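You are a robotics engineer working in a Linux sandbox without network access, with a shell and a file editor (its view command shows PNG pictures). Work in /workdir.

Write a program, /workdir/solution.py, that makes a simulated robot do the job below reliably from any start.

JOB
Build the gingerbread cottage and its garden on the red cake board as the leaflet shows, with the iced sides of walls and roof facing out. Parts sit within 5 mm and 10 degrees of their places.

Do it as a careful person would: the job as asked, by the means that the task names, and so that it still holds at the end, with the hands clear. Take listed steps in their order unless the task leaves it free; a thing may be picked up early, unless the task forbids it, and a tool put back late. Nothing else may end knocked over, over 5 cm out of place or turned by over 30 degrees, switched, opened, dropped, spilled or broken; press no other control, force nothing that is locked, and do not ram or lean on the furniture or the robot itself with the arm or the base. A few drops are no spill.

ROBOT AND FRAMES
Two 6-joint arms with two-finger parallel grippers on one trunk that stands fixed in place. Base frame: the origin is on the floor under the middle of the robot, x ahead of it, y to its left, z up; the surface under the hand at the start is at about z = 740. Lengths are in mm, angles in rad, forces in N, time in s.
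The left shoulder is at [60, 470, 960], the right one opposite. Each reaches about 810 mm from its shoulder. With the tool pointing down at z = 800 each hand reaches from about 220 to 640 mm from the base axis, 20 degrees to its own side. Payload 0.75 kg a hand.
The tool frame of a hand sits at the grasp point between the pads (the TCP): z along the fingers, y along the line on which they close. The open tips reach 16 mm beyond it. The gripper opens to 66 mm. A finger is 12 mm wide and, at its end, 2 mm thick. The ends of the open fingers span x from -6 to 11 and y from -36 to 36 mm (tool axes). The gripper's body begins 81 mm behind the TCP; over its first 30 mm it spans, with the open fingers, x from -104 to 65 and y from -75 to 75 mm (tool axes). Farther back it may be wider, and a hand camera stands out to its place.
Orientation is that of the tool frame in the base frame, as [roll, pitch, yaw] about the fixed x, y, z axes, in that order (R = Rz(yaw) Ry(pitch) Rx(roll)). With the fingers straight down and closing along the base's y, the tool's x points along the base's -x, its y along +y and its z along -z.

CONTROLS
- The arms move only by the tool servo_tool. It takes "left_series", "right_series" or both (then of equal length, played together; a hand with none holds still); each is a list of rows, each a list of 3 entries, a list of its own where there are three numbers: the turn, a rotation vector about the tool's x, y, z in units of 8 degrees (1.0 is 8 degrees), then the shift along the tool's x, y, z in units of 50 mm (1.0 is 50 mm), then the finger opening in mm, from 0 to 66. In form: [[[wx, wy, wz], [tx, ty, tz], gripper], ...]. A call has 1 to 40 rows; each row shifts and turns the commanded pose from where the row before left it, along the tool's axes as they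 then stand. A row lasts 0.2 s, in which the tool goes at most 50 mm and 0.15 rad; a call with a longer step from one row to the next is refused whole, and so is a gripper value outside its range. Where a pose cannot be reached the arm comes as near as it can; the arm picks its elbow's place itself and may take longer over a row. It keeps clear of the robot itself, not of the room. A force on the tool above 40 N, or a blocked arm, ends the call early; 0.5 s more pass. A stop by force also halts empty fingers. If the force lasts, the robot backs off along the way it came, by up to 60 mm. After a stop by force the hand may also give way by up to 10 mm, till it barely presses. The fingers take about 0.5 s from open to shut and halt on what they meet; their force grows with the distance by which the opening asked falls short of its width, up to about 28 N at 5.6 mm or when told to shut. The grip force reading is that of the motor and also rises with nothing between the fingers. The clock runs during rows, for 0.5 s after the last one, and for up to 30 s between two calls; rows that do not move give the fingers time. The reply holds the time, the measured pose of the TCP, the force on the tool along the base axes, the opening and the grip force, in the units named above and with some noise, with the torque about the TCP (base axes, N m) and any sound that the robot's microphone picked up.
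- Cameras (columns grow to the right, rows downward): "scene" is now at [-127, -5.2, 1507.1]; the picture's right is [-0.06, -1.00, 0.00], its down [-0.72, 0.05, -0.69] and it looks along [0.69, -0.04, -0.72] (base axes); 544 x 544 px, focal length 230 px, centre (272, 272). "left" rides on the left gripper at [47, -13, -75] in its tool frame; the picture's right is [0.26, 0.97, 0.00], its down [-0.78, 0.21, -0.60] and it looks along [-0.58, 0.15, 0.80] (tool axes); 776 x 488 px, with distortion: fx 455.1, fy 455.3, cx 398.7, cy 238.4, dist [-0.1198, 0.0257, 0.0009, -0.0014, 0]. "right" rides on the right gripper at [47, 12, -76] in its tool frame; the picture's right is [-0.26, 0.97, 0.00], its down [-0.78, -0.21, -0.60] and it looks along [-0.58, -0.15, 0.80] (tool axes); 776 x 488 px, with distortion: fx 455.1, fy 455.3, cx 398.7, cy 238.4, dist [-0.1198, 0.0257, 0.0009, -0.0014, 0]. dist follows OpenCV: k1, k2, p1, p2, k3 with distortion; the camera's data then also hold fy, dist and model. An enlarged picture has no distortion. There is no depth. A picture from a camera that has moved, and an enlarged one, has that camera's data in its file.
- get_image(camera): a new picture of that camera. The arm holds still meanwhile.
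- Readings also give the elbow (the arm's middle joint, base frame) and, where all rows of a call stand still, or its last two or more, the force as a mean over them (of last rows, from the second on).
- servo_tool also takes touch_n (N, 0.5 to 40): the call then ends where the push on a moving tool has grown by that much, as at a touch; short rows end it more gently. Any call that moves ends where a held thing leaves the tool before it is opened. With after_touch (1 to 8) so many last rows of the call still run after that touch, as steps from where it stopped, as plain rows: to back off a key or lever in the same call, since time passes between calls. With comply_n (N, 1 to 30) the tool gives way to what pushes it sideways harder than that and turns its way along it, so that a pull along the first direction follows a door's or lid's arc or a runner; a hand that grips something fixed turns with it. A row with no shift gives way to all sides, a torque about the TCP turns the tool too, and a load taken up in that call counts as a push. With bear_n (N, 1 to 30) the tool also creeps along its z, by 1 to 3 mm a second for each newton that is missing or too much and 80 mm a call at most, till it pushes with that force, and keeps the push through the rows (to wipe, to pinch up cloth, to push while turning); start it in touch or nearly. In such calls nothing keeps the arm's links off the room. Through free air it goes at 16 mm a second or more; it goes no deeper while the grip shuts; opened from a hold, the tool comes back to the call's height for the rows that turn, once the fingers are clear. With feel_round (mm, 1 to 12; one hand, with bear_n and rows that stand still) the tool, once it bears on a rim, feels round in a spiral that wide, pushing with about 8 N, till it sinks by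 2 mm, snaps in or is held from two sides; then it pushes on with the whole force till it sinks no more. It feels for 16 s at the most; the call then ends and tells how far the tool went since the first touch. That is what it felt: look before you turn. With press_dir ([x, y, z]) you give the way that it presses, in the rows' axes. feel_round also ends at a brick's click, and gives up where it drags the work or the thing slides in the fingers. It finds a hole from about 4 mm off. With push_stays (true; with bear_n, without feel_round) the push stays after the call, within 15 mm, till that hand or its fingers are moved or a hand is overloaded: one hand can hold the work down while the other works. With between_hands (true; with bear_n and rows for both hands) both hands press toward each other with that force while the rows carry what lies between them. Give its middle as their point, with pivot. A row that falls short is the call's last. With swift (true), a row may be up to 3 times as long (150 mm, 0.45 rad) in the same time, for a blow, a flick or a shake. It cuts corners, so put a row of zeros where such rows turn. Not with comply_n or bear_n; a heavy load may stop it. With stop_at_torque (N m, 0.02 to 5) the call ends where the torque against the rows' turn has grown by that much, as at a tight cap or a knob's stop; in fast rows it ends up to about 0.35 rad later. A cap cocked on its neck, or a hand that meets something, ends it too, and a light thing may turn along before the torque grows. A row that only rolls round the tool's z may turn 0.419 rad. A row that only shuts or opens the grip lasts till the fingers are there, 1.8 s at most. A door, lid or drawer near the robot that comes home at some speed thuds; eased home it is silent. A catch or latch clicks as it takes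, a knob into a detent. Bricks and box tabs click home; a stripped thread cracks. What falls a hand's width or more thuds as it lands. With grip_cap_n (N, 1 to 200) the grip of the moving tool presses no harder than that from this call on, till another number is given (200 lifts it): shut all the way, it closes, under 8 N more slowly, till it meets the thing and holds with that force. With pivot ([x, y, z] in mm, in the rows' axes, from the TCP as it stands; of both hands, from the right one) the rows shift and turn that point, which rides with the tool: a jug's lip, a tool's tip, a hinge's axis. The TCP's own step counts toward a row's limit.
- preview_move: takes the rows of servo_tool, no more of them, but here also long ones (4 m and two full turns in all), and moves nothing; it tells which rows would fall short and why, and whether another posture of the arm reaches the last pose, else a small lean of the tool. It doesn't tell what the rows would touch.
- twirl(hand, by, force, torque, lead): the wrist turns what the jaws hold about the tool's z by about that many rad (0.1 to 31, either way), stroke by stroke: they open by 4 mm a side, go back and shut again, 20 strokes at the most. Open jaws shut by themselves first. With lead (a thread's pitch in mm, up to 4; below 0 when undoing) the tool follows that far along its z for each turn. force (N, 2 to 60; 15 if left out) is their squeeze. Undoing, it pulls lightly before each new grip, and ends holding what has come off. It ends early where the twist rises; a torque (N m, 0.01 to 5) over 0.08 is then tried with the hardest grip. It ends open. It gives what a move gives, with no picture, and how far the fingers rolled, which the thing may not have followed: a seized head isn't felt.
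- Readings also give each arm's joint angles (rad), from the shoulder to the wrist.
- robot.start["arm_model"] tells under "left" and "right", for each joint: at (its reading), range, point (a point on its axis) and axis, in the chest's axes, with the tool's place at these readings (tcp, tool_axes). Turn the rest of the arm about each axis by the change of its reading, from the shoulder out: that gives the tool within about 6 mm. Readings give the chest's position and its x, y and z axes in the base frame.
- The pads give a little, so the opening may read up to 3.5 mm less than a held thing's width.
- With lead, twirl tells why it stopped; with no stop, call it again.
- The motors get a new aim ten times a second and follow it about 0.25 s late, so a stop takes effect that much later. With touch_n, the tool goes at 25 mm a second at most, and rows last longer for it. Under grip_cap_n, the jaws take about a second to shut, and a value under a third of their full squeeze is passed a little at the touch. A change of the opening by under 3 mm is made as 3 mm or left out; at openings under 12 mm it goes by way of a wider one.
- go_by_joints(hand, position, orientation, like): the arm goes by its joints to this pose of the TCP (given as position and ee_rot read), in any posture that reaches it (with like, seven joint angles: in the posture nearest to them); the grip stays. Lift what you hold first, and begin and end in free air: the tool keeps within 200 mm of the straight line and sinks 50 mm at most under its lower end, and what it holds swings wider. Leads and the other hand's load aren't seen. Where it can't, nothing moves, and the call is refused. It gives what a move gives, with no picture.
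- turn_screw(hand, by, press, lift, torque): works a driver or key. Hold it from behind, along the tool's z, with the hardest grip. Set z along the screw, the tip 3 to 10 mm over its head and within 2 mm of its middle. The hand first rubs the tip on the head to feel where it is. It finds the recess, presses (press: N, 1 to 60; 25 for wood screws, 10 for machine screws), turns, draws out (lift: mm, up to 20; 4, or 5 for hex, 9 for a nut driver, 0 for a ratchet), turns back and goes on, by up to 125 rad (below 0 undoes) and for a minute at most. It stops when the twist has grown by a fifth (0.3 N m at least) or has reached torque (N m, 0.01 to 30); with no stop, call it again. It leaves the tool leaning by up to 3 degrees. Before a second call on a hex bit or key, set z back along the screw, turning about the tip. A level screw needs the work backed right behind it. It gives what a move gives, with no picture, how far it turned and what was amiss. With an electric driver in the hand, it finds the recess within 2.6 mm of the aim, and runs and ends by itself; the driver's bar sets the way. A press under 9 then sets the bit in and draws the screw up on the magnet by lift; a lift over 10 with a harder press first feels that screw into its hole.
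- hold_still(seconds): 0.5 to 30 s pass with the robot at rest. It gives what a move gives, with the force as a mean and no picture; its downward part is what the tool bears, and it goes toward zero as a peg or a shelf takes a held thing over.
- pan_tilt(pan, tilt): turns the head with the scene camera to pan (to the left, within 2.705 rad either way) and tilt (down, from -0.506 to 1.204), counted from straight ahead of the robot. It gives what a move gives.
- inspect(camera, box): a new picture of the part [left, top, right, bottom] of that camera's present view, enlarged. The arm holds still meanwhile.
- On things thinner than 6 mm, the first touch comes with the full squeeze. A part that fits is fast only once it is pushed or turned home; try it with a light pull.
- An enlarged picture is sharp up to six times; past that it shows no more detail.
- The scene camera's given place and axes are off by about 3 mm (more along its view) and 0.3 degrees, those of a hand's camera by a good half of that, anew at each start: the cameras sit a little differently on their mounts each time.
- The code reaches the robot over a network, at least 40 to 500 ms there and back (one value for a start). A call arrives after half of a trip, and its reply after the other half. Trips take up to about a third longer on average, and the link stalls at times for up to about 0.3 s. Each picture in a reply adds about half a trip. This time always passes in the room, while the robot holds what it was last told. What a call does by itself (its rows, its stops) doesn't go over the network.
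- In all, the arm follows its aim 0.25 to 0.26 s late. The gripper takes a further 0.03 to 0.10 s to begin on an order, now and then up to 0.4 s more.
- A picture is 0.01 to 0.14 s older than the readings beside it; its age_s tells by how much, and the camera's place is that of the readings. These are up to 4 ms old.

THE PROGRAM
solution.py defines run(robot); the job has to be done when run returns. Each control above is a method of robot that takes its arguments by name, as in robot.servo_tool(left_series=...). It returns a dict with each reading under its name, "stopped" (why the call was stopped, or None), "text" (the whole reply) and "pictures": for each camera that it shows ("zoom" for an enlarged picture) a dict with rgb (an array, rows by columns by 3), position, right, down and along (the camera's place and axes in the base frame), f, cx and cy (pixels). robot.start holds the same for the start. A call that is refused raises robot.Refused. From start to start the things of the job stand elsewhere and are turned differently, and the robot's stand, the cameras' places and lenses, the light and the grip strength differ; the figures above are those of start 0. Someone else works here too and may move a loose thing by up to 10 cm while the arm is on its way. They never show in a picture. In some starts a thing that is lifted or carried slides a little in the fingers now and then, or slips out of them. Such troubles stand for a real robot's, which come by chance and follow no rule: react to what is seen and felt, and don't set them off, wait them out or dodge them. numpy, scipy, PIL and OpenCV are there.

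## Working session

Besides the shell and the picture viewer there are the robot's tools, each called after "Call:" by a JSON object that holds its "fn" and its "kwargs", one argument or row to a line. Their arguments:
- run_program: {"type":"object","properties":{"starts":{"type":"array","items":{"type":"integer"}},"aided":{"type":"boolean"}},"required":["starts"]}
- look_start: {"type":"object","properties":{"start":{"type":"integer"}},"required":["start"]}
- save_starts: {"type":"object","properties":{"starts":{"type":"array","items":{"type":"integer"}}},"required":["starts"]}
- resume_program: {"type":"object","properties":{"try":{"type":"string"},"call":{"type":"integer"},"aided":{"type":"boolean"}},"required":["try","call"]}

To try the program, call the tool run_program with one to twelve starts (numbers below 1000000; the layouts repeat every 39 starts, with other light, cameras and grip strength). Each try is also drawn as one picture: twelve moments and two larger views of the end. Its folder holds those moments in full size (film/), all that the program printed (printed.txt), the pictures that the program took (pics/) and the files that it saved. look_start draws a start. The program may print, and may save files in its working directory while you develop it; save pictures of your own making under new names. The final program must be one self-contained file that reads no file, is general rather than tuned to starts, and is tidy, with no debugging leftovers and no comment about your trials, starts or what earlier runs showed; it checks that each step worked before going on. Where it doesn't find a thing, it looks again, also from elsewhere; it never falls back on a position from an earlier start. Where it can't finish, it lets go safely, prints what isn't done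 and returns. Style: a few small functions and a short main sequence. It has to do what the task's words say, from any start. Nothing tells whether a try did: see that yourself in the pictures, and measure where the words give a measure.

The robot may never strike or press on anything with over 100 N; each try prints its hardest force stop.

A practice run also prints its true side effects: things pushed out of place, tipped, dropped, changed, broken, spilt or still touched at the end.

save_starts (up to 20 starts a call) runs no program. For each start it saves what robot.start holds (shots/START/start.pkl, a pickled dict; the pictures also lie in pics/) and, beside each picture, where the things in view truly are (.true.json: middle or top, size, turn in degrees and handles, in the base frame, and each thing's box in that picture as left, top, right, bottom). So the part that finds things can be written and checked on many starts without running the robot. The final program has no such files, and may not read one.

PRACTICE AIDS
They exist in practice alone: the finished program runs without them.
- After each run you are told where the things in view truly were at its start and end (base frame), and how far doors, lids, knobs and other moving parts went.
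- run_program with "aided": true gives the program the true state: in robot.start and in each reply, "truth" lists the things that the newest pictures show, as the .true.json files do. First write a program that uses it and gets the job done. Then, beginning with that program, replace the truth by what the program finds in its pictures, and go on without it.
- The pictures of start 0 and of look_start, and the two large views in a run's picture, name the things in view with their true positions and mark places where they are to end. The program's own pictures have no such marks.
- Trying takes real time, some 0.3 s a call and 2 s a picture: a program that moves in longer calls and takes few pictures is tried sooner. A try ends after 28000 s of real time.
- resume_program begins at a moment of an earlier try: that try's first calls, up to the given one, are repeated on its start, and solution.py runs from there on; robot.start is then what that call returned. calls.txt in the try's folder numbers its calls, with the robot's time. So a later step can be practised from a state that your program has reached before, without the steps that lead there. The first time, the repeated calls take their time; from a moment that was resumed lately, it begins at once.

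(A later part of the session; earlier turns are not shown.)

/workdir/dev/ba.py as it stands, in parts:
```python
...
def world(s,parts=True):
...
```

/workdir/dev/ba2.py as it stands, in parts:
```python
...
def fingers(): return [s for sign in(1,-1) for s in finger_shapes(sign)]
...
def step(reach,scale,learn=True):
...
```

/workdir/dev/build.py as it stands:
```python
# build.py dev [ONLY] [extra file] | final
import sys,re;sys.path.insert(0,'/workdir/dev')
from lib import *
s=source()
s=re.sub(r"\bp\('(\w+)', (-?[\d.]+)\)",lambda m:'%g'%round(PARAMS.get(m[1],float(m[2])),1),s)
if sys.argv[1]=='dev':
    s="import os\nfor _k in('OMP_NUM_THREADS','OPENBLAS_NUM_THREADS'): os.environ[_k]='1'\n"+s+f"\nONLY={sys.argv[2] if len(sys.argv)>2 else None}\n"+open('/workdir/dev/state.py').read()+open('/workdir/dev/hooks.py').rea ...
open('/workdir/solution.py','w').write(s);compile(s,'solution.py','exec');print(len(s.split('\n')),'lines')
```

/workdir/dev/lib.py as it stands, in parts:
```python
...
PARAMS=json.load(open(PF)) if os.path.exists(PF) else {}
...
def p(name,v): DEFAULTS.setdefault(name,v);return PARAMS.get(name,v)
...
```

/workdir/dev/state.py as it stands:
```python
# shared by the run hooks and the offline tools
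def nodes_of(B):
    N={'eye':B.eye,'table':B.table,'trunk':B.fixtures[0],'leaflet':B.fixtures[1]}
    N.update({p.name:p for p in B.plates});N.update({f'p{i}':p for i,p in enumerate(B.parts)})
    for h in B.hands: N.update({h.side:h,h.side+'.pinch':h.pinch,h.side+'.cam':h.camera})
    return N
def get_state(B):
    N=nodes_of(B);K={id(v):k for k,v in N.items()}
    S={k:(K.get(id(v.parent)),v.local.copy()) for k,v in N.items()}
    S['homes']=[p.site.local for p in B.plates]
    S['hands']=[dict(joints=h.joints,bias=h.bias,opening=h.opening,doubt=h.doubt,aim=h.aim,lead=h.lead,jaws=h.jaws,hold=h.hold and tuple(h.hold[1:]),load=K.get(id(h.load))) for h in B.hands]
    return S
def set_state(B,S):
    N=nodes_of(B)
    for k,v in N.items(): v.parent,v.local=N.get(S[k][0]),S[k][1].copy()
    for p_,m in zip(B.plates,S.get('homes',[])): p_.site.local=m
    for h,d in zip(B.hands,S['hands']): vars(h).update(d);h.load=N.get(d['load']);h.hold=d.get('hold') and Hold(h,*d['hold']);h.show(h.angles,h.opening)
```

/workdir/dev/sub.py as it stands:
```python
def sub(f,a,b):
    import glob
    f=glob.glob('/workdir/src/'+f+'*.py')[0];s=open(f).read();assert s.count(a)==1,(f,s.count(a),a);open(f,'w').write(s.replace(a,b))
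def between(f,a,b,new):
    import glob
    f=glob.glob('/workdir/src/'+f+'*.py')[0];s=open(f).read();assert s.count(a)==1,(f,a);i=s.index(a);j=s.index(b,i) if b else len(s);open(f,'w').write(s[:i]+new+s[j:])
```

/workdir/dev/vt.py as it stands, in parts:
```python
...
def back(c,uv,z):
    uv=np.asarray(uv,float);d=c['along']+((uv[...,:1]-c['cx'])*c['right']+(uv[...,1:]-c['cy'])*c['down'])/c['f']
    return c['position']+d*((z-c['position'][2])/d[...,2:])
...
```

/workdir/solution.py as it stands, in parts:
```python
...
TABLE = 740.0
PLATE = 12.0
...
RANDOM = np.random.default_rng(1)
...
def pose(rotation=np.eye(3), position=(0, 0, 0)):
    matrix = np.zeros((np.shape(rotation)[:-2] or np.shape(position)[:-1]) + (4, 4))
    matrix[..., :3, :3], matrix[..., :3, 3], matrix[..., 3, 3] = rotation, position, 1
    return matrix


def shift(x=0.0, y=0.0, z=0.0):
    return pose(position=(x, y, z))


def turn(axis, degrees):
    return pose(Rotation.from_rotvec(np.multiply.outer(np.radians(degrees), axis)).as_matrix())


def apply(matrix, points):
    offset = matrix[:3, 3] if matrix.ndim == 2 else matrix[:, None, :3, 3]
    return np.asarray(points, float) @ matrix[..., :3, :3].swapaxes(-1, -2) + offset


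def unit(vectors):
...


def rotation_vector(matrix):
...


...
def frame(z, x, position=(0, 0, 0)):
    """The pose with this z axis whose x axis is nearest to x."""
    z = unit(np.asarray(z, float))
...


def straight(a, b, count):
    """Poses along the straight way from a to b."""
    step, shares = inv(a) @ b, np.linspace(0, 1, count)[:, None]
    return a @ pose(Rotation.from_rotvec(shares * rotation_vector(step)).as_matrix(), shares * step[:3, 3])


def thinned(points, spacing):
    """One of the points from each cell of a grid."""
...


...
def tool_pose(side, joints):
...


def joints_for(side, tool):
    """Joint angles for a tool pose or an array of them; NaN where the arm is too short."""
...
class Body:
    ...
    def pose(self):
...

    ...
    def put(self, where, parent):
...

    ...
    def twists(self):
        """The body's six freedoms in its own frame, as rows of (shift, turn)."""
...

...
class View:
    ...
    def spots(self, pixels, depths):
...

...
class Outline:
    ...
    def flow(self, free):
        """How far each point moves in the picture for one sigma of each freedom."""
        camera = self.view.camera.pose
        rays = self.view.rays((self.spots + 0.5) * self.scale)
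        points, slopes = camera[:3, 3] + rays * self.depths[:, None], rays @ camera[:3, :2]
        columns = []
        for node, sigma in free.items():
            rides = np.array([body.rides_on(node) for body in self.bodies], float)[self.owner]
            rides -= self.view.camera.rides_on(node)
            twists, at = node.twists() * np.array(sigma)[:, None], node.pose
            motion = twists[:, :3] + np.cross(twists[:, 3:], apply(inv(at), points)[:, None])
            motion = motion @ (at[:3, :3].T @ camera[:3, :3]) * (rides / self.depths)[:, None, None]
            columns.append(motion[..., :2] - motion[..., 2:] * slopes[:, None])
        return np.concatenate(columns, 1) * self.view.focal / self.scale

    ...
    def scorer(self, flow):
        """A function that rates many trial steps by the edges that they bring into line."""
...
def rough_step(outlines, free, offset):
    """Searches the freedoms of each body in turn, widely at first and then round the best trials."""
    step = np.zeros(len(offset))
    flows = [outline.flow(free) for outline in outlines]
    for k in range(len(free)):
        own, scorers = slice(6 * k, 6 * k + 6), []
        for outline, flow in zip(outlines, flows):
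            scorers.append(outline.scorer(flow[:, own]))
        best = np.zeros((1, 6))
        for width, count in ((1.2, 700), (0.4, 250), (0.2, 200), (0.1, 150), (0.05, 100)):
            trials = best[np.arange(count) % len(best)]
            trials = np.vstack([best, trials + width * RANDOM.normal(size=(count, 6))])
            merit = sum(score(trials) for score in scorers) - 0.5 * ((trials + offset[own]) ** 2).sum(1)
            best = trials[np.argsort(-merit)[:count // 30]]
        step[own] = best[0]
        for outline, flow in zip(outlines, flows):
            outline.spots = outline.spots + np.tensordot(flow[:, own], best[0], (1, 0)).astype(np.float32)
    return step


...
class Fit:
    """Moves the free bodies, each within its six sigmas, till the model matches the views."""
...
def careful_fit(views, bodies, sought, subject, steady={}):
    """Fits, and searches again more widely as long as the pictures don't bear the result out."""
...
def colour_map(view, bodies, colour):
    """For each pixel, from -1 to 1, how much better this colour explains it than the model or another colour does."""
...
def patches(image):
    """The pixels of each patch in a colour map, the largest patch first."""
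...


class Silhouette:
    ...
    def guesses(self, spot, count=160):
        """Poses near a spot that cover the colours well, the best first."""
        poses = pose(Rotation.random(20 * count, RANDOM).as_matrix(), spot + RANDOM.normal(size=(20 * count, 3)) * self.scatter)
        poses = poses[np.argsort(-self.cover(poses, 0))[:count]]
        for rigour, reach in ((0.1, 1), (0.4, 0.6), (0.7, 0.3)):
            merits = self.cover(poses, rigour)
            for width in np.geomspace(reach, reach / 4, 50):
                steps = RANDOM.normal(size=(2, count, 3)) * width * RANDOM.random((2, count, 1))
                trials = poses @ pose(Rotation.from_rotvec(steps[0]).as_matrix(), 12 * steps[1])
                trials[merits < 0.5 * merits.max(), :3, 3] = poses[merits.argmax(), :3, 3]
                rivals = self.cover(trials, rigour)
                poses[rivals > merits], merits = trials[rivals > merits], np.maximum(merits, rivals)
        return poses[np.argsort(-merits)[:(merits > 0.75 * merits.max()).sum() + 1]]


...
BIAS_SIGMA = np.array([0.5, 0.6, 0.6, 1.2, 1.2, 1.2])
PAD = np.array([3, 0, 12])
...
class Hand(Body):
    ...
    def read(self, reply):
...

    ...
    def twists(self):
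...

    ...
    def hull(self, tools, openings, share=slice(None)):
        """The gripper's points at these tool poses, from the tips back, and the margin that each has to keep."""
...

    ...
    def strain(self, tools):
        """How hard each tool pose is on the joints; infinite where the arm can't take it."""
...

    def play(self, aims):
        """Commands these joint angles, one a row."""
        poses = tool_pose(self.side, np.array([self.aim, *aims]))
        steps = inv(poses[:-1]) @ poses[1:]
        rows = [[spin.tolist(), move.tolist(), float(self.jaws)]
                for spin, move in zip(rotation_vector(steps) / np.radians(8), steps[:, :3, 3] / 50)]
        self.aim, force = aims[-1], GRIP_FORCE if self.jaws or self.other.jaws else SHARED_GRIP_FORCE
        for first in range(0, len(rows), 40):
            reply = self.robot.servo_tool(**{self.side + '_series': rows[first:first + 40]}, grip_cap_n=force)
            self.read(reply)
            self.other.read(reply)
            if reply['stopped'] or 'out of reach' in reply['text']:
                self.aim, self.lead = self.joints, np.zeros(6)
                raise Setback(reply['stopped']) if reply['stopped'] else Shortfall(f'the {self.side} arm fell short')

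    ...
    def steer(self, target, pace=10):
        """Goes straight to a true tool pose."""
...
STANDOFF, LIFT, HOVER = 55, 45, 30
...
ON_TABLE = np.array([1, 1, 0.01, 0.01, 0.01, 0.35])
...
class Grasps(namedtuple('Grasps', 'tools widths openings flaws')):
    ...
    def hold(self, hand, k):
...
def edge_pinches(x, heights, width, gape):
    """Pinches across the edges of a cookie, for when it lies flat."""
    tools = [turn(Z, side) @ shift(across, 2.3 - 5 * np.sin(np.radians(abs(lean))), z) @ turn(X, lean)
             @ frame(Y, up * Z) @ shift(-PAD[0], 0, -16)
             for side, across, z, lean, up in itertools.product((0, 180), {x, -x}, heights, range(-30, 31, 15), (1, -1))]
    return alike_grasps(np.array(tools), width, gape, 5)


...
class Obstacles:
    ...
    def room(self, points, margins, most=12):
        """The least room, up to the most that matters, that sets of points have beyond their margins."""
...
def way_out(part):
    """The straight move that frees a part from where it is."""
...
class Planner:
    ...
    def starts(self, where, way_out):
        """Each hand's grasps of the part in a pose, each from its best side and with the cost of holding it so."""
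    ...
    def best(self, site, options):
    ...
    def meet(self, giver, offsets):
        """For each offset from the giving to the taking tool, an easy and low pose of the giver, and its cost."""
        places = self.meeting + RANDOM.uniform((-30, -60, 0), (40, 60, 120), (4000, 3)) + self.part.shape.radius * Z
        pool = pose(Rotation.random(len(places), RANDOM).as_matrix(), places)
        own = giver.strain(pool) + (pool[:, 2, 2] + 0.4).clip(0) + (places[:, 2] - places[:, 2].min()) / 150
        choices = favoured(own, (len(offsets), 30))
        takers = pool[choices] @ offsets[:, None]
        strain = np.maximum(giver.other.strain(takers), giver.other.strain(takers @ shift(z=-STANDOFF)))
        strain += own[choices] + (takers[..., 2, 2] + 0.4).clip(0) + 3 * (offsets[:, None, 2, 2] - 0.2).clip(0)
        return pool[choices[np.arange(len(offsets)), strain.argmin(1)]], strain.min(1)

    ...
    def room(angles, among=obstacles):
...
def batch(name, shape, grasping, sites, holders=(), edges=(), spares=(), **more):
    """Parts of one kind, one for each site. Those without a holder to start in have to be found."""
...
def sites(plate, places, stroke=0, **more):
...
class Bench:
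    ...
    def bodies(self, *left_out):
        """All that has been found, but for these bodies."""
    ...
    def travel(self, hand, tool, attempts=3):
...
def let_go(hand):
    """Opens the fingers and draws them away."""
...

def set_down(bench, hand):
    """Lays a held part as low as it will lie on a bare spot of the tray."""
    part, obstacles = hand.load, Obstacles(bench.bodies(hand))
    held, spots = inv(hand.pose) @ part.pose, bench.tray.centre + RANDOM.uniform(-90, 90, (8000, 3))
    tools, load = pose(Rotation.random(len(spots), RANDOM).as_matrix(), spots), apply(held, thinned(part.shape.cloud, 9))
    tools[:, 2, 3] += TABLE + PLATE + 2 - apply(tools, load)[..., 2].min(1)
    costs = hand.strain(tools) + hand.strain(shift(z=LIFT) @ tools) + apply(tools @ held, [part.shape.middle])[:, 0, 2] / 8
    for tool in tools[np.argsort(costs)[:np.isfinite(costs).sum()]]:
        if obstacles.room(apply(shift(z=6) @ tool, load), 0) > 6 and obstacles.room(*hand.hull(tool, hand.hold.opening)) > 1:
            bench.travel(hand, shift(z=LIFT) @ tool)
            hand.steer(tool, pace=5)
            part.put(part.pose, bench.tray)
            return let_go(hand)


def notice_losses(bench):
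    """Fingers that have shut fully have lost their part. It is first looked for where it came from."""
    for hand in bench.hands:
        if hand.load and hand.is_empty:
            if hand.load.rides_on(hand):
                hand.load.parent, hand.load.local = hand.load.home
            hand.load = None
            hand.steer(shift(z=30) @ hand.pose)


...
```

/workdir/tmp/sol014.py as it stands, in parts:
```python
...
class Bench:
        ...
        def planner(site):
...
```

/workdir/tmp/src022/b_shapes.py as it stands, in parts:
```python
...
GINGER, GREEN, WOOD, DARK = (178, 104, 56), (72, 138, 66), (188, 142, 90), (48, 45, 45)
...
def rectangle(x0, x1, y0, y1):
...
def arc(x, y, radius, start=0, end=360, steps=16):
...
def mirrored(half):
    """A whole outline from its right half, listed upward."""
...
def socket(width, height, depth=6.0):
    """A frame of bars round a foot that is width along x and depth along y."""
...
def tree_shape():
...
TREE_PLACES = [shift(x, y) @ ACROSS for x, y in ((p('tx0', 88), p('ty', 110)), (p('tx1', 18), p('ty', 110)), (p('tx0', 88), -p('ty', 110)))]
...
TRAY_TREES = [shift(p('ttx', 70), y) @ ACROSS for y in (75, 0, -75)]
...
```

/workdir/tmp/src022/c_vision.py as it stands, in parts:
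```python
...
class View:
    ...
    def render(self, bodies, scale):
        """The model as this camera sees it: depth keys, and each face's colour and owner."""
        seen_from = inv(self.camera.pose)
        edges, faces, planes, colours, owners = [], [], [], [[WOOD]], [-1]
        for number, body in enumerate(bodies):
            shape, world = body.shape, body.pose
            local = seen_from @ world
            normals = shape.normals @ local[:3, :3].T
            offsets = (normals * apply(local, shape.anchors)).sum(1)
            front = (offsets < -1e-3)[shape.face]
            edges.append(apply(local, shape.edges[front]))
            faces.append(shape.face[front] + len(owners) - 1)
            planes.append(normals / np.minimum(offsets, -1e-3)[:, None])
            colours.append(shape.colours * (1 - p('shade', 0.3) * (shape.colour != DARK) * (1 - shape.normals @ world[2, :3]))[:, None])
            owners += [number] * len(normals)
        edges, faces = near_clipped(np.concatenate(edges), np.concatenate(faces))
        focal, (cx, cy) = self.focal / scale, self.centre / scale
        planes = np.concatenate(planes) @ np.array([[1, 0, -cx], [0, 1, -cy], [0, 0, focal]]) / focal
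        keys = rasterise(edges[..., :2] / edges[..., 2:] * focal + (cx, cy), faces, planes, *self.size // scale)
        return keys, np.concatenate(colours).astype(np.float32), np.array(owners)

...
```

```bash
cd /workdir; python dev/build.py final; awk 'length>120 {print FILENAME": "FNR": "length}' solution.py | wc -l; awk 'length>120 {print FNR": "$0}' solution.py; python -m pyflakes solution.py 2>&1 | head; sed -n 128,430p solution.py
```

```text
2003 lines
20
472:         self.local = self.local @ hinges @ pose(Rotation.from_rotvec(np.radians(step[3:])).as_matrix(), step[:3]) @ inv(hinges)
555:             colours.append(shape.colours * (1 - 0.3 * (shape.colour != DARK) * (1 - shape.normals @ world[2, :3]))[:, None])
828:         poses = pose(Rotation.random(20 * count, RANDOM).as_matrix(), spot + RANDOM.normal(size=(20 * count, 3)) * self.scatter)
895:         """The sigmas by which the load may move between the pads. A flat one only slides and swivels, so it is levelled."""
1005:             error, *beside = np.hstack([offsets.reshape(7, -1) / len(points) ** 0.5, 30 * rotation_vector(inv(target) @ tools)])
1067:              for side, across, z, lean, up in itertools.product((0, 180), {x, -x}, heights, range(-30, 31, 15), (1, -1))]
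1122:     """A part with its site, holders and bare resting poses in which to grasp it anew, and the turns that leave it alike."""
1199:         return self.best(site, [(hand, grasps, grasps.flaws + self.at(site)[hand].flaws) for hand, grasps in starts.items()])
1232:         meetings, strains = zip(*[self.meet(hands[k], inv(stages[k].tools) @ stages[k + 1].tools) for k in range(count)])
1290:         trials = joints_for(hand.side, pose(position=15 * unit(RANDOM.normal(size=(40, 3)))) @ tool_pose(hand.side, angles))
1362:     return (batch('tree', tree_shape(), cookie_grasps, sites(board, TREE_PLACES, 12), sites(tray, TRAY_TREES[::-1], 12.5),
1414:         leg = partial(planner.from_hold, hand) if hand else partial(planner.from_rest, planner.starts(part.pose, way_out(part)))
1468:         Fit(views, self.bodies(), {self.eye: (3, 3, 5, 0.3, 0.3, 0.3)} | dict.fromkeys(self.plates, 3 * ON_TABLE), rough=())
1477:             careful_fit(views, self.bodies(), {hand: doubt * BIAS_SIGMA, hand.camera: (1.5, 1.5, 1.5, 0.05, 0.05, 0.05)},
1550:         found = [view.spots(patch, depths).mean(0) for patch in patches(colour_map(view, self.bodies(part), part.shape.colour))]
1551:         return [spot for spot in found if (abs(spot - self.board.site.pose[:3, 3] + 45 * X) < (235, 550, 130)).all()][:3]
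1836:     tools, load = pose(Rotation.random(len(spots), RANDOM).as_matrix(), spots), apply(held, thinned(part.shape.cloud, 9))
1838:     costs = hand.strain(tools) + hand.strain(shift(z=LIFT) @ tools) + apply(tools @ held, [part.shape.middle])[:, 0, 2] / 8
1840:         if obstacles.room(apply(shift(z=6) @ tool, load), 0) > 6 and obstacles.room(*hand.hull(tool, hand.hold.opening)) > 1:
1954:     """Sets the garden's parts with the board in reach, and eases that back. Where one tips on the way, it begins anew."""
python3.13: No module named pyflakes


# ---------------------------------------------------------------- shapes

WHITE, SHADED, RED, CHERRY = (230, 222, 208), (150, 135, 120), (165, 58, 51), (170, 50, 42)
GINGER, GREEN, WOOD, DARK = (178, 104, 56), (72, 138, 66), (188, 142, 90), (48, 45, 45)
PINK, PURPLE, YELLOW, HOLLOW = (230, 102, 133), (117, 68, 141), (216, 170, 42), (110, 65, 56)
UPRIGHT = turn(X, 90)


class Shape:
    """A solid given as faces: (loops of corners, colour), the outer loop counter-clockwise.

    The grain is the spacing of its cloud. The cues weigh the three tones by which its edges are found.
    """

    def __init__(self, faces, grain=3, cues=(1, 1, 1)):
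        self.faces, self.grain, self.cues = faces, grain, cues
        loops = [(k, loop) for k, (face, _) in enumerate(faces) for loop in face]
        self.face = np.concatenate([[k] * len(loop) for k, loop in loops])
        self.edges = np.concatenate([np.stack([loop, np.roll(loop, -1, 0)], 1) for _, loop in loops])
        spans = np.array([np.cross(face[0], np.roll(face[0], -1, 0)).sum(0) for face, _ in faces])
        self.normals, self.areas = unit(spans), norm(spans, axis=1) / 2
        self.anchors = np.array([face[0].mean(0) for face, _ in faces])
        self.colours = np.array([colour for _, colour in faces], np.float32)
        low, high = self.edges.min((0, 1)), self.edges.max((0, 1))
        self.middle, self.radius, self.colour = (low + high) / 2, norm(high - low) / 2, faces[0][1]

    def grid(self, face, spacing, inset):
        """Points on a face that lie this far within its edges."""
        loops = self.faces[face][0]
        plane = frame(self.normals[face], loops[0][1] - loops[0][0], loops[0][0])
        spots, within = insets([apply(inv(plane), loop)[:, :2] for loop in loops], spacing)
        return apply(plane, level(spots[within > inset], 0))

    @cached_property
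    def cloud(self):
        """Points all over the surface, its edges included."""
        return thinned(np.vstack([self.grid(k, self.grain, -0.7) for k in range(len(self.faces))]), 0.7 * self.grain)

    @cached_property
    def skin(self):
        """Points spread evenly over the surface, and the face that each lies on."""
        grids = [self.grid(k, (self.areas.sum() / 8000) ** 0.5, 0.1) for k in range(len(self.faces))]
        face = np.repeat(range(len(grids)), [len(grid) for grid in grids])
        areas = np.cumsum(self.areas[face] / np.bincount(face)[face])
        picks = np.searchsorted(areas, np.linspace(0.001, 0.999, 600) * areas[-1])
        return np.vstack(grids)[picks], face[picks]

    @cached_property
    def heart(self):
        """The middle of what has the main colour."""
        points, face = self.skin
        return points[(self.colours[face] == self.colour).all(1)].mean(0)


def insets(loops, spacing):
    """A grid over a flat face with holes, and how far within its edges each spot lies."""
    ranges = [np.linspace(a, b, int((b - a) / spacing) + 2) for a, b in zip(loops[0].min(0), loops[0].max(0))]
    spots = list(itertools.product(*ranges))
    outer, *holes = [[cv2.pointPolygonTest(loop, spot, True) for spot in spots] for loop in map(np.float32, loops)]
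    return np.array(spots), np.min([outer, *-np.array(holes)], 0)


def moved(matrix, faces):
    return [([apply(matrix, loop) for loop in loops], colour) for loops, colour in faces]


def level(outline, z):
    return np.column_stack([outline, np.full(len(outline), z)]).astype(float)


def rectangle(x0, x1, y0, y1):
    return np.array([(x0, y0), (x1, y0), (x1, y1), (x0, y1)], float)


def arc(x, y, radius, start=0, end=360, steps=16):
    angles = np.radians(np.linspace(start, end, steps + 1))
    return np.column_stack([x + radius * np.cos(angles), y + radius * np.sin(angles)])


def mirrored(half):
    """A whole outline from its right half, listed upward."""
    return np.array(list(half) + [(-x, y) for x, y in half[::-1] if x], float)


def sleeve(rings, colour):
    return [([np.array([a[i - 1], a[i], b[i], b[i - 1]])], colour)
            for a, b in zip(rings, rings[1:]) for i in range(len(a))]


def loft(rings, colour):
    return sleeve(rings, colour) + [([rings[0][::-1]], colour), ([rings[-1]], colour)]


def prism(outline, z0, z1, colour):
    return loft([level(outline, z0), level(outline, z1)], colour)


def box(x0, x1, y0, y1, z0, z1, colour):
    return prism(rectangle(x0, x1, y0, y1), z0, z1, colour)


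def circles(profile):
    return [level(arc(0, 0, radius)[:-1], z) for radius, z in profile]


def collar(foot, top, mouth, bore, height, throat):
    """A round socket."""
    return (sleeve(circles([(foot, 0), (top, height), (mouth, height)]), WHITE)
            + sleeve(circles([(mouth, height), (bore, throat), (bore, 0)]), SHADED))


def bars(length, span, height):
    """Two bevelled bars along x with a gap of span between them."""
    near, thick, bevel = span / 2, 5.4, 2
    section = [(near, 0), (near + thick, 0), (near + thick, height - 1.5), (near + thick - 1.5, height),
               (near + bevel, height), (near, height - 2.5)]
    bar = moved(frame(X, Y), prism(section, -length / 2, length / 2, WHITE))
    bar[0] = (bar[0][0], SHADED)
    return bar + moved(turn(Z, 180), bar)


def socket(width, height, depth=6.0):
    """A frame of bars round a foot that is width along x and depth along y."""
    play, lap = 1.1, 5.8
    return (bars(width + play + lap, depth + play, height)
            + moved(turn(Z, 90), bars(depth + play + lap, width + play, height))
            + [([level(rectangle(-width, width, -depth - play, depth + play) / 2, 0.3)], HOLLOW)] * (depth < 10))


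def slab(length, width, radius, colour):
    x, y = length / 2 - radius, width / 2 - radius
    corners = [(x, y), (-x, y), (-x, -y), (x, -y)]
    outline = np.vstack([arc(*c, radius, 90 * k, 90 * k + 90, 3) for k, c in enumerate(corners)])
    return prism(outline, -PLATE, 0, colour)


def cookie(outline, icing, colour=GINGER, holes=(), both_sides=False):
    """A flat part, x across, z up and iced on its -y side."""
    rings = [outline] + [hole[::-1] for hole in holes]
    faces = [([level(r, 3) for r in rings], colour), ([level(r, -3)[::-1] for r in rings], colour)]
    for ring in rings:
        faces += sleeve([level(ring, -3), level(ring, 3)], colour)
    for line in icing:
        line = np.array(line, float)
        beside = unit(np.gradient(line, axis=0)) @ [[0, -1], [1, 0]] * 1.1
        band = [([level(np.vstack([line + beside, (line - beside)[::-1]]), 3 + 0.6)], WHITE)]
        faces += band + (moved(turn(Y, 180), band) if both_sides else [])
    return Shape(moved(UPRIGHT, faces))


def window(x, z, half):
    steps = (-half, 0, half)
    return ([[(x - half, z + d), (x + half, z + d)] for d in steps]
            + [[(x + d, z - half), (x + d, z + half)] for d in steps])


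def slot(mouth, end):
    """The outline of a cross-lap slot at x = 45, from its inner to its outer lip."""
    half, lip = 3.7, mouth + np.sign(end - mouth) * 2
    return [(43 - half, mouth), (45 - half, lip), (45 - half, end), (45 + half, end),
            (45 + half, lip), (47 + half, mouth)]


PEAK = 55.5 + 65 * np.tan(np.radians(SLOPE))


def wall_shape():
    outline = mirrored([(65, 0), (65, 66)] + slot(66, 32)[::-1])
    x, z, half = 18.9, 34.6, 11
    return cookie(outline, window(x, z, half) + window(-x, z, half))


def gable_shape(with_door):
    a, b, top = 51.4, 36, 10.1
    tab = np.array([(a, 0), (a, top - 2), (a - 2, top), (b + 2, top), (b, top - 2), (b, 0)])
    tab = apply(shift(0, PEAK) @ turn(Z, -SLOPE), level(tab, 0))[:, :2]
    doorway = [(0, 43.7), (8.5, 39.8), (13, 29.8), (13, 0)] if with_door else []
    outline = mirrored(doorway + slot(0, 33.9) + [(65, 0), (65, 55.5), *tab, (0, PEAK)])
    z, r = 78.7, 11
    icing = [arc(0, z, r), [(-r, z), (r, z)], [(0, z - r), (0, z + r)]]
    r = 17
    arch = [[(r, 2), *arc(0, 31.3, r, 0, 180, 8), (-r, 2)]]
    return cookie(outline, icing + (arch if with_door else window(0, 34.5, 14.1)))


def roof_shape():
    x, z = 7.8, 86.1
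    outline = mirrored([(65, 0), (65, 92), (x, 92), (x, z)])
    h = 4.5
    holes = [rectangle(x - h, x + h, 37.9, 57.4) for x in (-45, 45)]
    icing = [arc(16 * k - 8 * (count - 1), 14.1 + 16.2 * row, 8, 180, 360, 5)
             for row, count in enumerate((8, 7, 4, 3, 8)) for k in range(count)]
    return cookie(outline, icing, holes=holes)


def door_shape():
    outline = mirrored([(10.5, 0), (12, 1.5), (12, 30.2), (8.8, 37.9), (0, 42)])
    return cookie(outline, [arc(0, 28.2, 6.2)], CHERRY, both_sides=True)


def tree_shape():
    w = 9
    outline = mirrored([(w - 3, 0), (w, 3), (w, 16.6), (23, 16.6), (10.5, 36.8), (17.6, 36.8),
                        (5.7, 54.8), (10.6, 54.8), (0, 72)])
    icing = [[(-x, z + sag), (-x / 2, z), (x / 2, z), (x, z + sag)]
             for x, z, sag in ((15, 21.8, 3), (11, 41, 3), (6.2, 58.4, 2))]
    return cookie(outline, icing, GREEN, both_sides=True)


def fence_shape():
    z = 27.9
    outline = mirrored([(25, 0), (27, 2), (27, z), (18, 37), (9, z), (0, 37)])
    icing = [[(-24, 21.8), (24, 21.8)]] + [[(x, 14.4), (x, 31.9)] for x in (-18, 0, 18)]
    return cookie(outline, icing, both_sides=True)


def chimney_shape():
    x, y, z, top = 15.1, 12.3, 11.1, 33.9
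    section = mirrored([(x - z / np.tan(np.radians(SLOPE)), z), (x, 0), (x, top)])
    return Shape(moved(UPRIGHT, prism(section, -y, y, GINGER)) + box(-16, 16, -13, 13, top, 38, WHITE)
                 + box(-3.4, 3.4, -6, 6, -1.1, z, GINGER))


def lollipop_shape():
    heights = np.array([-10.2, -9, -7.4, -5.1, -1.8, 1.8, 5.1, 7.4, 9, 10.2]) / 10.4
    rings = circles(np.column_stack([np.sqrt(1 - heights ** 2), heights]) * 10.8 + (0, 52.5))
    ball = [(loops, WHITE if k // 16 in (2, 6) else PINK) for k, (loops, _) in enumerate(loft(rings, PINK))]
    return Shape(ball + loft(circles([(0.8, 0), (2, 1), (2.5, 2.5), (2.5, 43)]), WHITE))


def gumdrop_shape(colour):
    """Gumdrops are glossy and often in shadow, so only their hue tells where their edges are."""
    profile = [(8.1, 0), (8.7, 0.8), (8.5, 12.3), (6.6, 16.8), (3.3, 19.4), (0.5, 20.1)]
    return Shape(loft(circles(profile), colour), cues=(0, 0, 1))


ACROSS = turn(Z, -90)
HOUSE = shift(45.8)
DOOR_PLACE = shift(-23.5, -19)
TREE_PLACES = [shift(x, y) @ ACROSS for x, y in ((86, 108), (15.8, 108), (86, -108))]
LOLLIPOP_PLACES = [shift(-46.3, y) for y in (95.2, -95.2)]
FENCE_PLACES = [shift(-102.7, y) @ ACROSS for y in (97.1, -97.1)]
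RING_PLACES = [shift(x, y) for x in (-61.6, -103.6) for y in (30.1, -30.1)]
RACK_SLOTS = [shift(54 * k - 135, -20) @ ACROSS for k in range(6)]
RACK_DEPTHS = np.repeat([12.3, 20, 12.8], 2)
RACK_DOOR, RACK_CHIMNEY = shift(-110, 90), shift(-35, 90) @ ACROSS
TRAY_TREES = [shift(69.6, y) @ ACROSS for y in (75, 0, -75)]
TRAY_FENCES = [shift(69.6 - 130, y) @ ACROSS for y in (50, -50)]
TRAY_CONES = [shift(-0.2, y) for y in (50, -30.2)]
TRAY_RINGS = [shift(-124.6, y * 24.9 + 0.2) for y in (-3, -1, 1, 3)]


def spread(places, faces):
    return [face for place in places for face in moved(place, faces)]


def board_shape():
    rails = bars(73.2, 6 + 1.1, 8.9) + moved(turn(Z, 90), bars(12.7, 131.5, 9))
    return Shape(slab(248.9, 279.4, 1.5, RED) + spread([HOUSE @ shift(y=45), HOUSE @ shift(y=-45)], rails)
                 + moved(DOOR_PLACE, socket(24, 11.2)) + spread(TREE_PLACES, socket(2 * 9, 12))
                 + spread(FENCE_PLACES, socket(54, 11.3))
                 + spread(LOLLIPOP_PLACES, collar(9.6, 7.9, 3.5, 3.5, 16.3, 15))
                 + spread(RING_PLACES, collar(13.9, 12.9, 9.8, 10, 5.3, 2)))


def rack_shape():
    holders = [face for place, depth in zip(RACK_SLOTS, RACK_DEPTHS) for face in moved(place, socket(130, depth))]
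    return Shape(moved(shift(0.6, 3.6), slab(318.8, 227.3, 10, WHITE)) + holders + moved(RACK_DOOR, socket(24, 12.8))
                 + moved(RACK_CHIMNEY, socket(30, 5.2, 24)))


def tray_shape():
    return Shape(moved(shift(0, -0.3), slab(298, 229.1, 10, WHITE)) + spread(TRAY_TREES, socket(2 * 9, 12.5))
                 + spread(TRAY_FENCES, socket(54, 12.4))
                 + spread(TRAY_CONES, collar(8, 6.7, 3.3, 3.3, 16.3, 15))
                 + spread(TRAY_RINGS, collar(12.9, 12.9, 9.5, 9.5, 4.2, 2)))


def leaflet_shape():
    return Shape(moved(shift(190, 0, -PLATE) @ turn(Y, 20), box(0, 4, -215, 215, 0, 297, WHITE)), grain=8)


def finger_shapes(sign):
    """The wedge and the root of the finger on the tool's +y or -y side, with its pad at y = 0."""
    wedge = loft([level(rectangle(-20.5, 17.7, 5.3, 22.9), -32.2), level(rectangle(-1.9, 7.9, -0.1, 1.7), 16)], DARK)
    outline = mirrored([(18, -70), (28, -53), (27.5, -46.3), (24.7, -42), (17, -32.2)])
    root = moved(UPRIGHT, prism(outline, -26, -6.8, DARK))
    return [Shape([([face[::sign] * (1, sign, 1)], DARK) for (face,), _ in faces]) for faces in (wedge, root)]


def palm_shape(side):
    """The gripper's rail, motor, cameras and wrist."""
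    lens = -13 if side == 'left' else 13
    return Shape(box(-20, 20, -75, 75, -95, -70, DARK) + box(-34, 32, -35, 35, -94, -80, DARK)
                 + box(-38, 15, -17, 17, -165, -93, DARK) + box(-114, -38, -22, 22, -134, -92, DARK)
                 + box(30, 64, lens - 9, lens + 9, -91, -77, DARK) + box(-22, 22, -28, 28, -220, -135, DARK), grain=6)


# ---------------------------------------------------------------- the model and its pictures

SURE, LIKELY, DOUBTFUL = 0.52, 0.45, 0.23
```

```bash
cd /workdir; cat > tmp/ed.py <<'EOF'
import sys;sys.path.insert(0,'/workdir/dev')
from sub import *
sub('a','''def apply(matrix, points):''','''def random_poses(positions):
    return pose(Rotation.random(len(positions), RANDOM).as_matrix(), positions)


def apply(matrix, points):''')
sub('a','''def turn(axis, degrees):
    return pose(Rotation.from_rotvec(np.multiply.outer(np.radians(degrees), axis)).as_matrix())
''','''def motion(spin, move=(0, 0, 0)):
    """The pose with this rotation vector and position."""
    return pose(Rotation.from_rotvec(spin).as_matrix(), move)


def turn(axis, degrees):
    return motion(np.multiply.outer(np.radians(degrees), axis))
''')
sub('a','a @ pose(Rotation.from_rotvec(shares * rotation_vector(step)).as_matrix(), shares * step[:3, 3])','a @ motion(shares * rotation_vector(step), shares * step[:3, 3])')
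sub('a','def motion(spin, move=(0, 0, 0)):','def motion(rotation, move=(0, 0, 0)):');sub('a','Rotation.from_rotvec(spin).as_matrix(), move','Rotation.from_rotvec(rotation).as_matrix(), move')
sub('c','pose(Rotation.from_rotvec(np.radians(step[3:])).as_matrix(), step[:3])','motion(np.radians(step[3:]), step[:3])')
sub('c','''            colours.append(shape.colours * (1 - p('shade', 0.3) * (shape.colour != DARK) * (1 - shape.normals @ world[2, :3]))[:, None])
''','''            shade = 0.3 * (shape.colour != DARK) * (1 - shape.normals @ world[2, :3])
            colours.append(shape.colours * (1 - shade)[:, None])
''')
sub('c','pose(Rotation.random(20 * count, RANDOM).as_matrix(), spot + RANDOM.normal(size=(20 * count, 3)) * self.scatter)','random_poses(spot + RANDOM.normal(size=(20 * count, 3)) * self.scatter)')
sub('c','pose(Rotation.from_rotvec(steps[0]).as_matrix(), 12 * steps[1])','motion(steps[0], 12 * steps[1])')
sub('c','''            motion = twists[:, :3] + np.cross(twists[:, 3:], apply(inv(at), points)[:, None])
            motion = motion @ (at[:3, :3].T @ camera[:3, :3]) * (rides / self.depths)[:, None, None]
            columns.append(motion[..., :2] - motion[..., 2:] * slopes[:, None])''','''            moves = twists[:, :3] + np.cross(twists[:, 3:], apply(inv(at), points)[:, None])
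            moves = moves @ (at[:3, :3].T @ camera[:3, :3]) * (rides / self.depths)[:, None, None]
            columns.append(moves[..., :2] - moves[..., 2:] * slopes[:, None])''')
sub('c','''        scorers.append''' if False else '''        own, scorers = slice(6 * k, 6 * k + 6), []
        for outline, flow in zip(outlines, flows):
            scorers.append(outline.scorer(flow[:, own]))
''','''        own = slice(6 * k, 6 * k + 6)
        scorers = [outline.scorer(flow[:, own]) for outline, flow in zip(outlines, flows)]
''')
sub('d','"""The sigmas by which the load may move between the pads. A flat one only slides and swivels, so it is levelled."""','"""The sigmas by which the load may move between the pads. A flat one is first laid flush with them."""')
sub('d','''            error, *beside = np.hstack([offsets.reshape(7, -1) / len(points) ** 0.5, 30 * rotation_vector(inv(target) @ tools)])
''','''            turns = 30 * rotation_vector(inv(target) @ tools)
            error, *beside = np.hstack([offsets.reshape(7, -1) / len(points) ** 0.5, turns])
''')
sub('d','''        rows = [[spin.tolist(), move.tolist(), float(self.jaws)]
                for spin, move in zip''','''        rows = [[rotation.tolist(), move.tolist(), float(self.jaws)]
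                for rotation, move in zip''')
sub('e','''    tools = [turn(Z, side) @ shift(across, 2.3 - 5 * np.sin(np.radians(abs(lean))), z) @ turn(X, lean)
             @ frame(Y, up * Z) @ shift(-PAD[0], 0, -16)
             for side, across, z, lean, up in itertools.product((0, 180), {x, -x}, heights, range(-30, 31, 15), (1, -1))]''',
'''    choices = itertools.product((0, 180), {x, -x}, heights, range(-30, 31, 15), (1, -1))
    tools = [turn(Z, side) @ shift(across, 2.3 - 5 * np.sin(np.radians(abs(lean))), z) @ turn(X, lean)
             @ frame(Y, up * Z) @ shift(-PAD[0], 0, -16) for side, across, z, lean, up in choices]''')
sub('e','"""A part with its site, holders and bare resting poses in which to grasp it anew, and the turns that leave it alike."""','"""A part with its site, holders and resting poses in which to grasp it anew, and the turns that leave it alike."""')
sub('e','''        return self.best(site, [(hand, grasps, grasps.flaws + self.at(site)[hand].flaws) for hand, grasps in starts.items()])''',
'''        ends = self.at(site)
        return self.best(site, [(hand, grasps, grasps.flaws + ends[hand].flaws) for hand, grasps in starts.items()])''')
sub('e','''        meetings, strains = zip(*[self.meet(hands[k], inv(stages[k].tools) @ stages[k + 1].tools) for k in range(count)])
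''','''        offsets = [inv(given.tools) @ taken.tools for given, taken in zip(stages, stages[1:])]
        meetings, strains = zip(*map(self.meet, hands, offsets))
''')
sub('e','pool = pose(Rotation.random(len(places), RANDOM).as_matrix(), places)','pool = random_poses(places)')
sub('e','''        trials = joints_for(hand.side, pose(position=15 * unit(RANDOM.normal(size=(40, 3)))) @ tool_pose(hand.side, angles))
''','''        moves = pose(position=15 * unit(RANDOM.normal(size=(40, 3))))
        trials = joints_for(hand.side, moves @ tool_pose(hand.side, angles))
''')
sub('f','''    return (batch('tree', tree_shape(), cookie_grasps, sites(board, TREE_PLACES, 12), sites(tray, TRAY_TREES[::-1], 12.5),
                  edges=(0, [8], 18, 14), spares=slots, alike=2)''','''    return (batch('tree', tree_shape(), cookie_grasps, sites(board, TREE_PLACES, 12),
                  sites(tray, TRAY_TREES[::-1], 12.5), edges=(0, [8], 18, 14), spares=slots, alike=2)''')
sub('f','''        leg = partial(planner.from_hold, hand) if hand else partial(planner.from_rest, planner.starts(part.pose, way_out(part)))
''','''        leg = partial(planner.from_hold if hand else planner.from_rest, hand or planner.starts(part.pose, way_out(part)))
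''')
sub('f','''        leg = partial(planner.from_hold if hand else planner.from_rest, hand or planner.starts(part.pose, way_out(part)))
''','''        start = hand or planner.starts(part.pose, way_out(part))
        leg = partial(planner.from_hold if hand else planner.from_rest, start)
''')
sub('f','''        Fit(views, self.bodies(), {self.eye: (3, 3, 5, 0.3, 0.3, 0.3)} | dict.fromkeys(self.plates, 3 * ON_TABLE), rough=())
''','''        free = {self.eye: (3, 3, 5, 0.3, 0.3, 0.3)} | dict.fromkeys(self.plates, 3 * ON_TABLE)
        Fit(views, self.bodies(), free, rough=())
''')
sub('f','''            careful_fit(views, self.bodies(), {hand: doubt * BIAS_SIGMA, hand.camera: (1.5, 1.5, 1.5, 0.05, 0.05, 0.05)},
                        hand.fingers[0])
''','''            free = {hand: doubt * BIAS_SIGMA, hand.camera: (1.5, 1.5, 1.5, 0.05, 0.05, 0.05)}
            careful_fit(views, self.bodies(), free, hand.fingers[0])
''')
sub('f','''        found = [view.spots(patch, depths).mean(0) for patch in patches(colour_map(view, self.bodies(part), part.shape.colour))]
        return [spot for spot in found if (abs(spot - self.board.site.pose[:3, 3] + 45 * X) < (235, 550, 130)).all()][:3]
''','''        image, middle = colour_map(view, self.bodies(part), part.shape.colour), self.board.site.pose[:3, 3] - 45 * X
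        found = [view.spots(patch, depths).mean(0) for patch in patches(image)]
        return [spot for spot in found if (abs(spot - middle) < (235, 550, 130)).all()][:3]
''')
between('g','def set_down(','def notice_losses(','''def set_down(bench, hand):
    """Lays a held part as low as it will lie on a bare spot of the tray."""
    part, obstacles = hand.load, Obstacles(bench.bodies(hand))
    held = inv(hand.pose) @ part.pose
    load, middle = apply(held, thinned(part.shape.cloud, 9)), apply(held, [part.shape.middle])
    tools = random_poses(bench.tray.centre + RANDOM.uniform(-90, 90, (8000, 3)))
    tools[:, 2, 3] += TABLE + PLATE + 2 - apply(tools, load)[..., 2].min(1)
    costs = hand.strain(tools) + hand.strain(shift(z=LIFT) @ tools) + apply(tools, middle)[:, 0, 2] / 8
    for tool in tools[np.argsort(costs)[:np.isfinite(costs).sum()]]:
        is_bare = obstacles.room(apply(shift(z=6) @ tool, load), 0) > 6
        if is_bare and obstacles.room(*hand.hull(tool, hand.hold.opening)) > 1:
            bench.travel(hand, shift(z=LIFT) @ tool)
            hand.steer(tool, pace=5)
            part.put(part.pose, bench.tray)
            return let_go(hand)


''')
sub('g','"""Sets the garden\'s parts with the board in reach, and eases that back. Where one tips on the way, it begins anew."""','"""Sets the garden\'s parts with the board in reach and eases that back; anew where one tips on the way."""')
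sub('b',"socket(2 * p('trw', 9), p('tree_h', 12))" if False else "def leaflet_shape","def leaflet_shape")
EOF
python tmp/ed.py; grep -n "2 \* p(\|6 + p(\|3 + p(\|- 130\|y \* p(\|h = p(\|w = p(" src/b_shapes.py; python dev/build.py final; awk 'length>120 {print FNR": "$0}' solution.py
python - <<'EOF'
import ast,re
s=open('/workdir/solution.py').read();t=ast.parse(s)
names=[n.name for n in ast.walk(t) if isinstance(n,(ast.FunctionDef,ast.ClassDef))]+[x.id for n in t.body if isinstance(n,ast.Assign) for x in ast.walk(n.targets[0]) if isinstance(x,ast.Name)]+[a.asname or a.name for n in t.body if isinstance(n,(ast.Import,ast.ImportFrom)) for a in n.names]
print([n for n in set(names) if len(re.findall(r'\b'+n+r'\b',s))<2])
print(sorted([(n.end_lineno-n.lineno+1,n.name) for n in ast.walk(t) if isinstance(n,ast.FunctionDef)])[-8:])
EOF
```

```text
148:        band = [([level(np.vstack([line + beside, (line - beside)[::-1]]), 3 + p('ice_h', 0.7))], WHITE)]
191:    h = p('holew', 4.5)
204:    w = p('trw', 9.5)
250:TRAY_FENCES = [shift(p('ttx', 70) - 130, y) @ ACROSS for y in (50, -50)]
252:TRAY_RINGS = [shift(p('trx', -125), y * p('try', 25) + p('try0', 0)) for y in (-3, -1, 1, 3)]
260:    rails = bars(p('rail_l', 74), 6 + p('play', 1.4), p('rail_h', 7)) + moved(turn(Z, 90), bars(p('stop_l', 13), p('stop_s', 131.4), p('stop_h', 7)))
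262:                 + moved(DOOR_PLACE, socket(24, p('door_h', 12))) + spread(TREE_PLACES, socket(2 * p('trw', 9.5), p('tree_h', 12)))
275:    return Shape(moved(shift(0, p('toy0', 0)), slab(p('tl', 290), p('tw', 225), 10, WHITE)) + spread(TRAY_TREES, socket(2 * p('trw', 9.5), p('h5', 12)))
2021 lines
['run']
[(19, 'install'), (19, 'viewpoint'), (20, 'home_in'), (20, 'recognise'), (20, 'relay'), (21, 'render'), (25, '__init__'), (33, 'route')]
```

```bash
cd /workdir; cp -r src tmp/src023; python - <<'EOF'
import sys,re;sys.path.insert(0,'/workdir/dev')
from lib import *
from sub import *
f='/workdir/src/b_shapes.py';s=open(f).read()
s=re.sub(r"\bp\('(\w+)', (-?[\d.]+)\)",lambda m:'%g'%round(PARAMS.get(m[1],float(m[2])),1),s);open(f,'w').write(s)
sub('b','3 + 0.6)','3.6)')
sub('b','''    h = 4.5
    holes = [rectangle(x - h, x + h, 37.9, 57.4) for x in (-45, 45)]''','''    holes = [rectangle(x - 4.5, x + 4.5, 37.9, 57.4) for x in (-45, 45)]''')
sub('b','''    x, z = 7.8, 86.1
    outline = mirrored([(65, 0), (65, 92), (x, 92), (x, z)])''','''    outline = mirrored([(65, 0), (65, 92), (7.8, 92), (7.8, 86.1)])''')
sub('b','''    w = 9
    outline = mirrored([(w - 3, 0), (w, 3), (w, 16.6),''','''    outline = mirrored([(6, 0), (9, 3), (9, 16.6),''')
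sub('b','''    z = 27.9
    outline = mirrored([(25, 0), (27, 2), (27, z), (18, 37), (9, z), (0, 37)])''','''    outline = mirrored([(25, 0), (27, 2), (27, 27.9), (18, 37), (9, 27.9), (0, 37)])''')
sub('b','''    r = 17
    arch = [[(r, 2), *arc(0, 31.3, r, 0, 180, 8), (-r, 2)]]''','''    arch = [[(17, 2), *arc(0, 31.3, 17, 0, 180, 8), (-17, 2)]]''')
sub('b','shift(69.6 - 130, y)','shift(-60.4, y)')
sub('b','[shift(-124.6, y * 24.9 + 0.2) for y in (-3, -1, 1, 3)]','[shift(-124.6, y) for y in (-74.5, -24.7, 25.1, 74.9)]')
sub('b','6 + 1.1, 8.9','7.1, 8.9')
sub('b','socket(2 * 9, 12))','socket(18, 12))');sub('b','socket(2 * 9, 12.5)','socket(18, 12.5)')
EOF
grep -n "p('" src/*.py; python dev/build.py dev "[8,11,13,15,17]" && timeout 560 python dev/fake.py 17; grep -h "=====\|SETBACK\|END\|Trace" tmp/fake/dev.log | cut -c1-200
```

```text
2143 lines
The board stays drawn near, since the garden tips when it is pushed back.
Not in place: side wall, side wall, door gable, window gable, door, roof panel, roof panel, chimney, tree, tree, lollipop, fence, purple gumdrop, yellow gumdrop.
[101 119s] ===== 8 tree 36s [ 0.   0.  -1.1  0.  -0.   0. ]
[151 168s] ===== 11 lollipop 50s [ 0.2 -0.1 -1.   0.1 -0.2  0.7]
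[191 204s] ===== 13 fence 35s [ 0.2 -0.1 -1.1 -0.  -0.   0. ]
[233 251s] ===== 15 purple gumdrop 47s [ 0.1 -0.  -1.1  0.4  0.2 -0.3]
[334 298s] ===== 17 yellow gumdrop 35s [-0.1 -0.2 -1.3  0.8  0.2 -0.2]
[341 310s] END cpu 130.833955554
```

```bash
cd /workdir; python dev/build.py dev None; rm -rf tmp/src024; cp -r src tmp/src024; df -h /workdir | tail -1
```

```text
2143 lines
/dev/vda        252G   21G   61G  26% /
```

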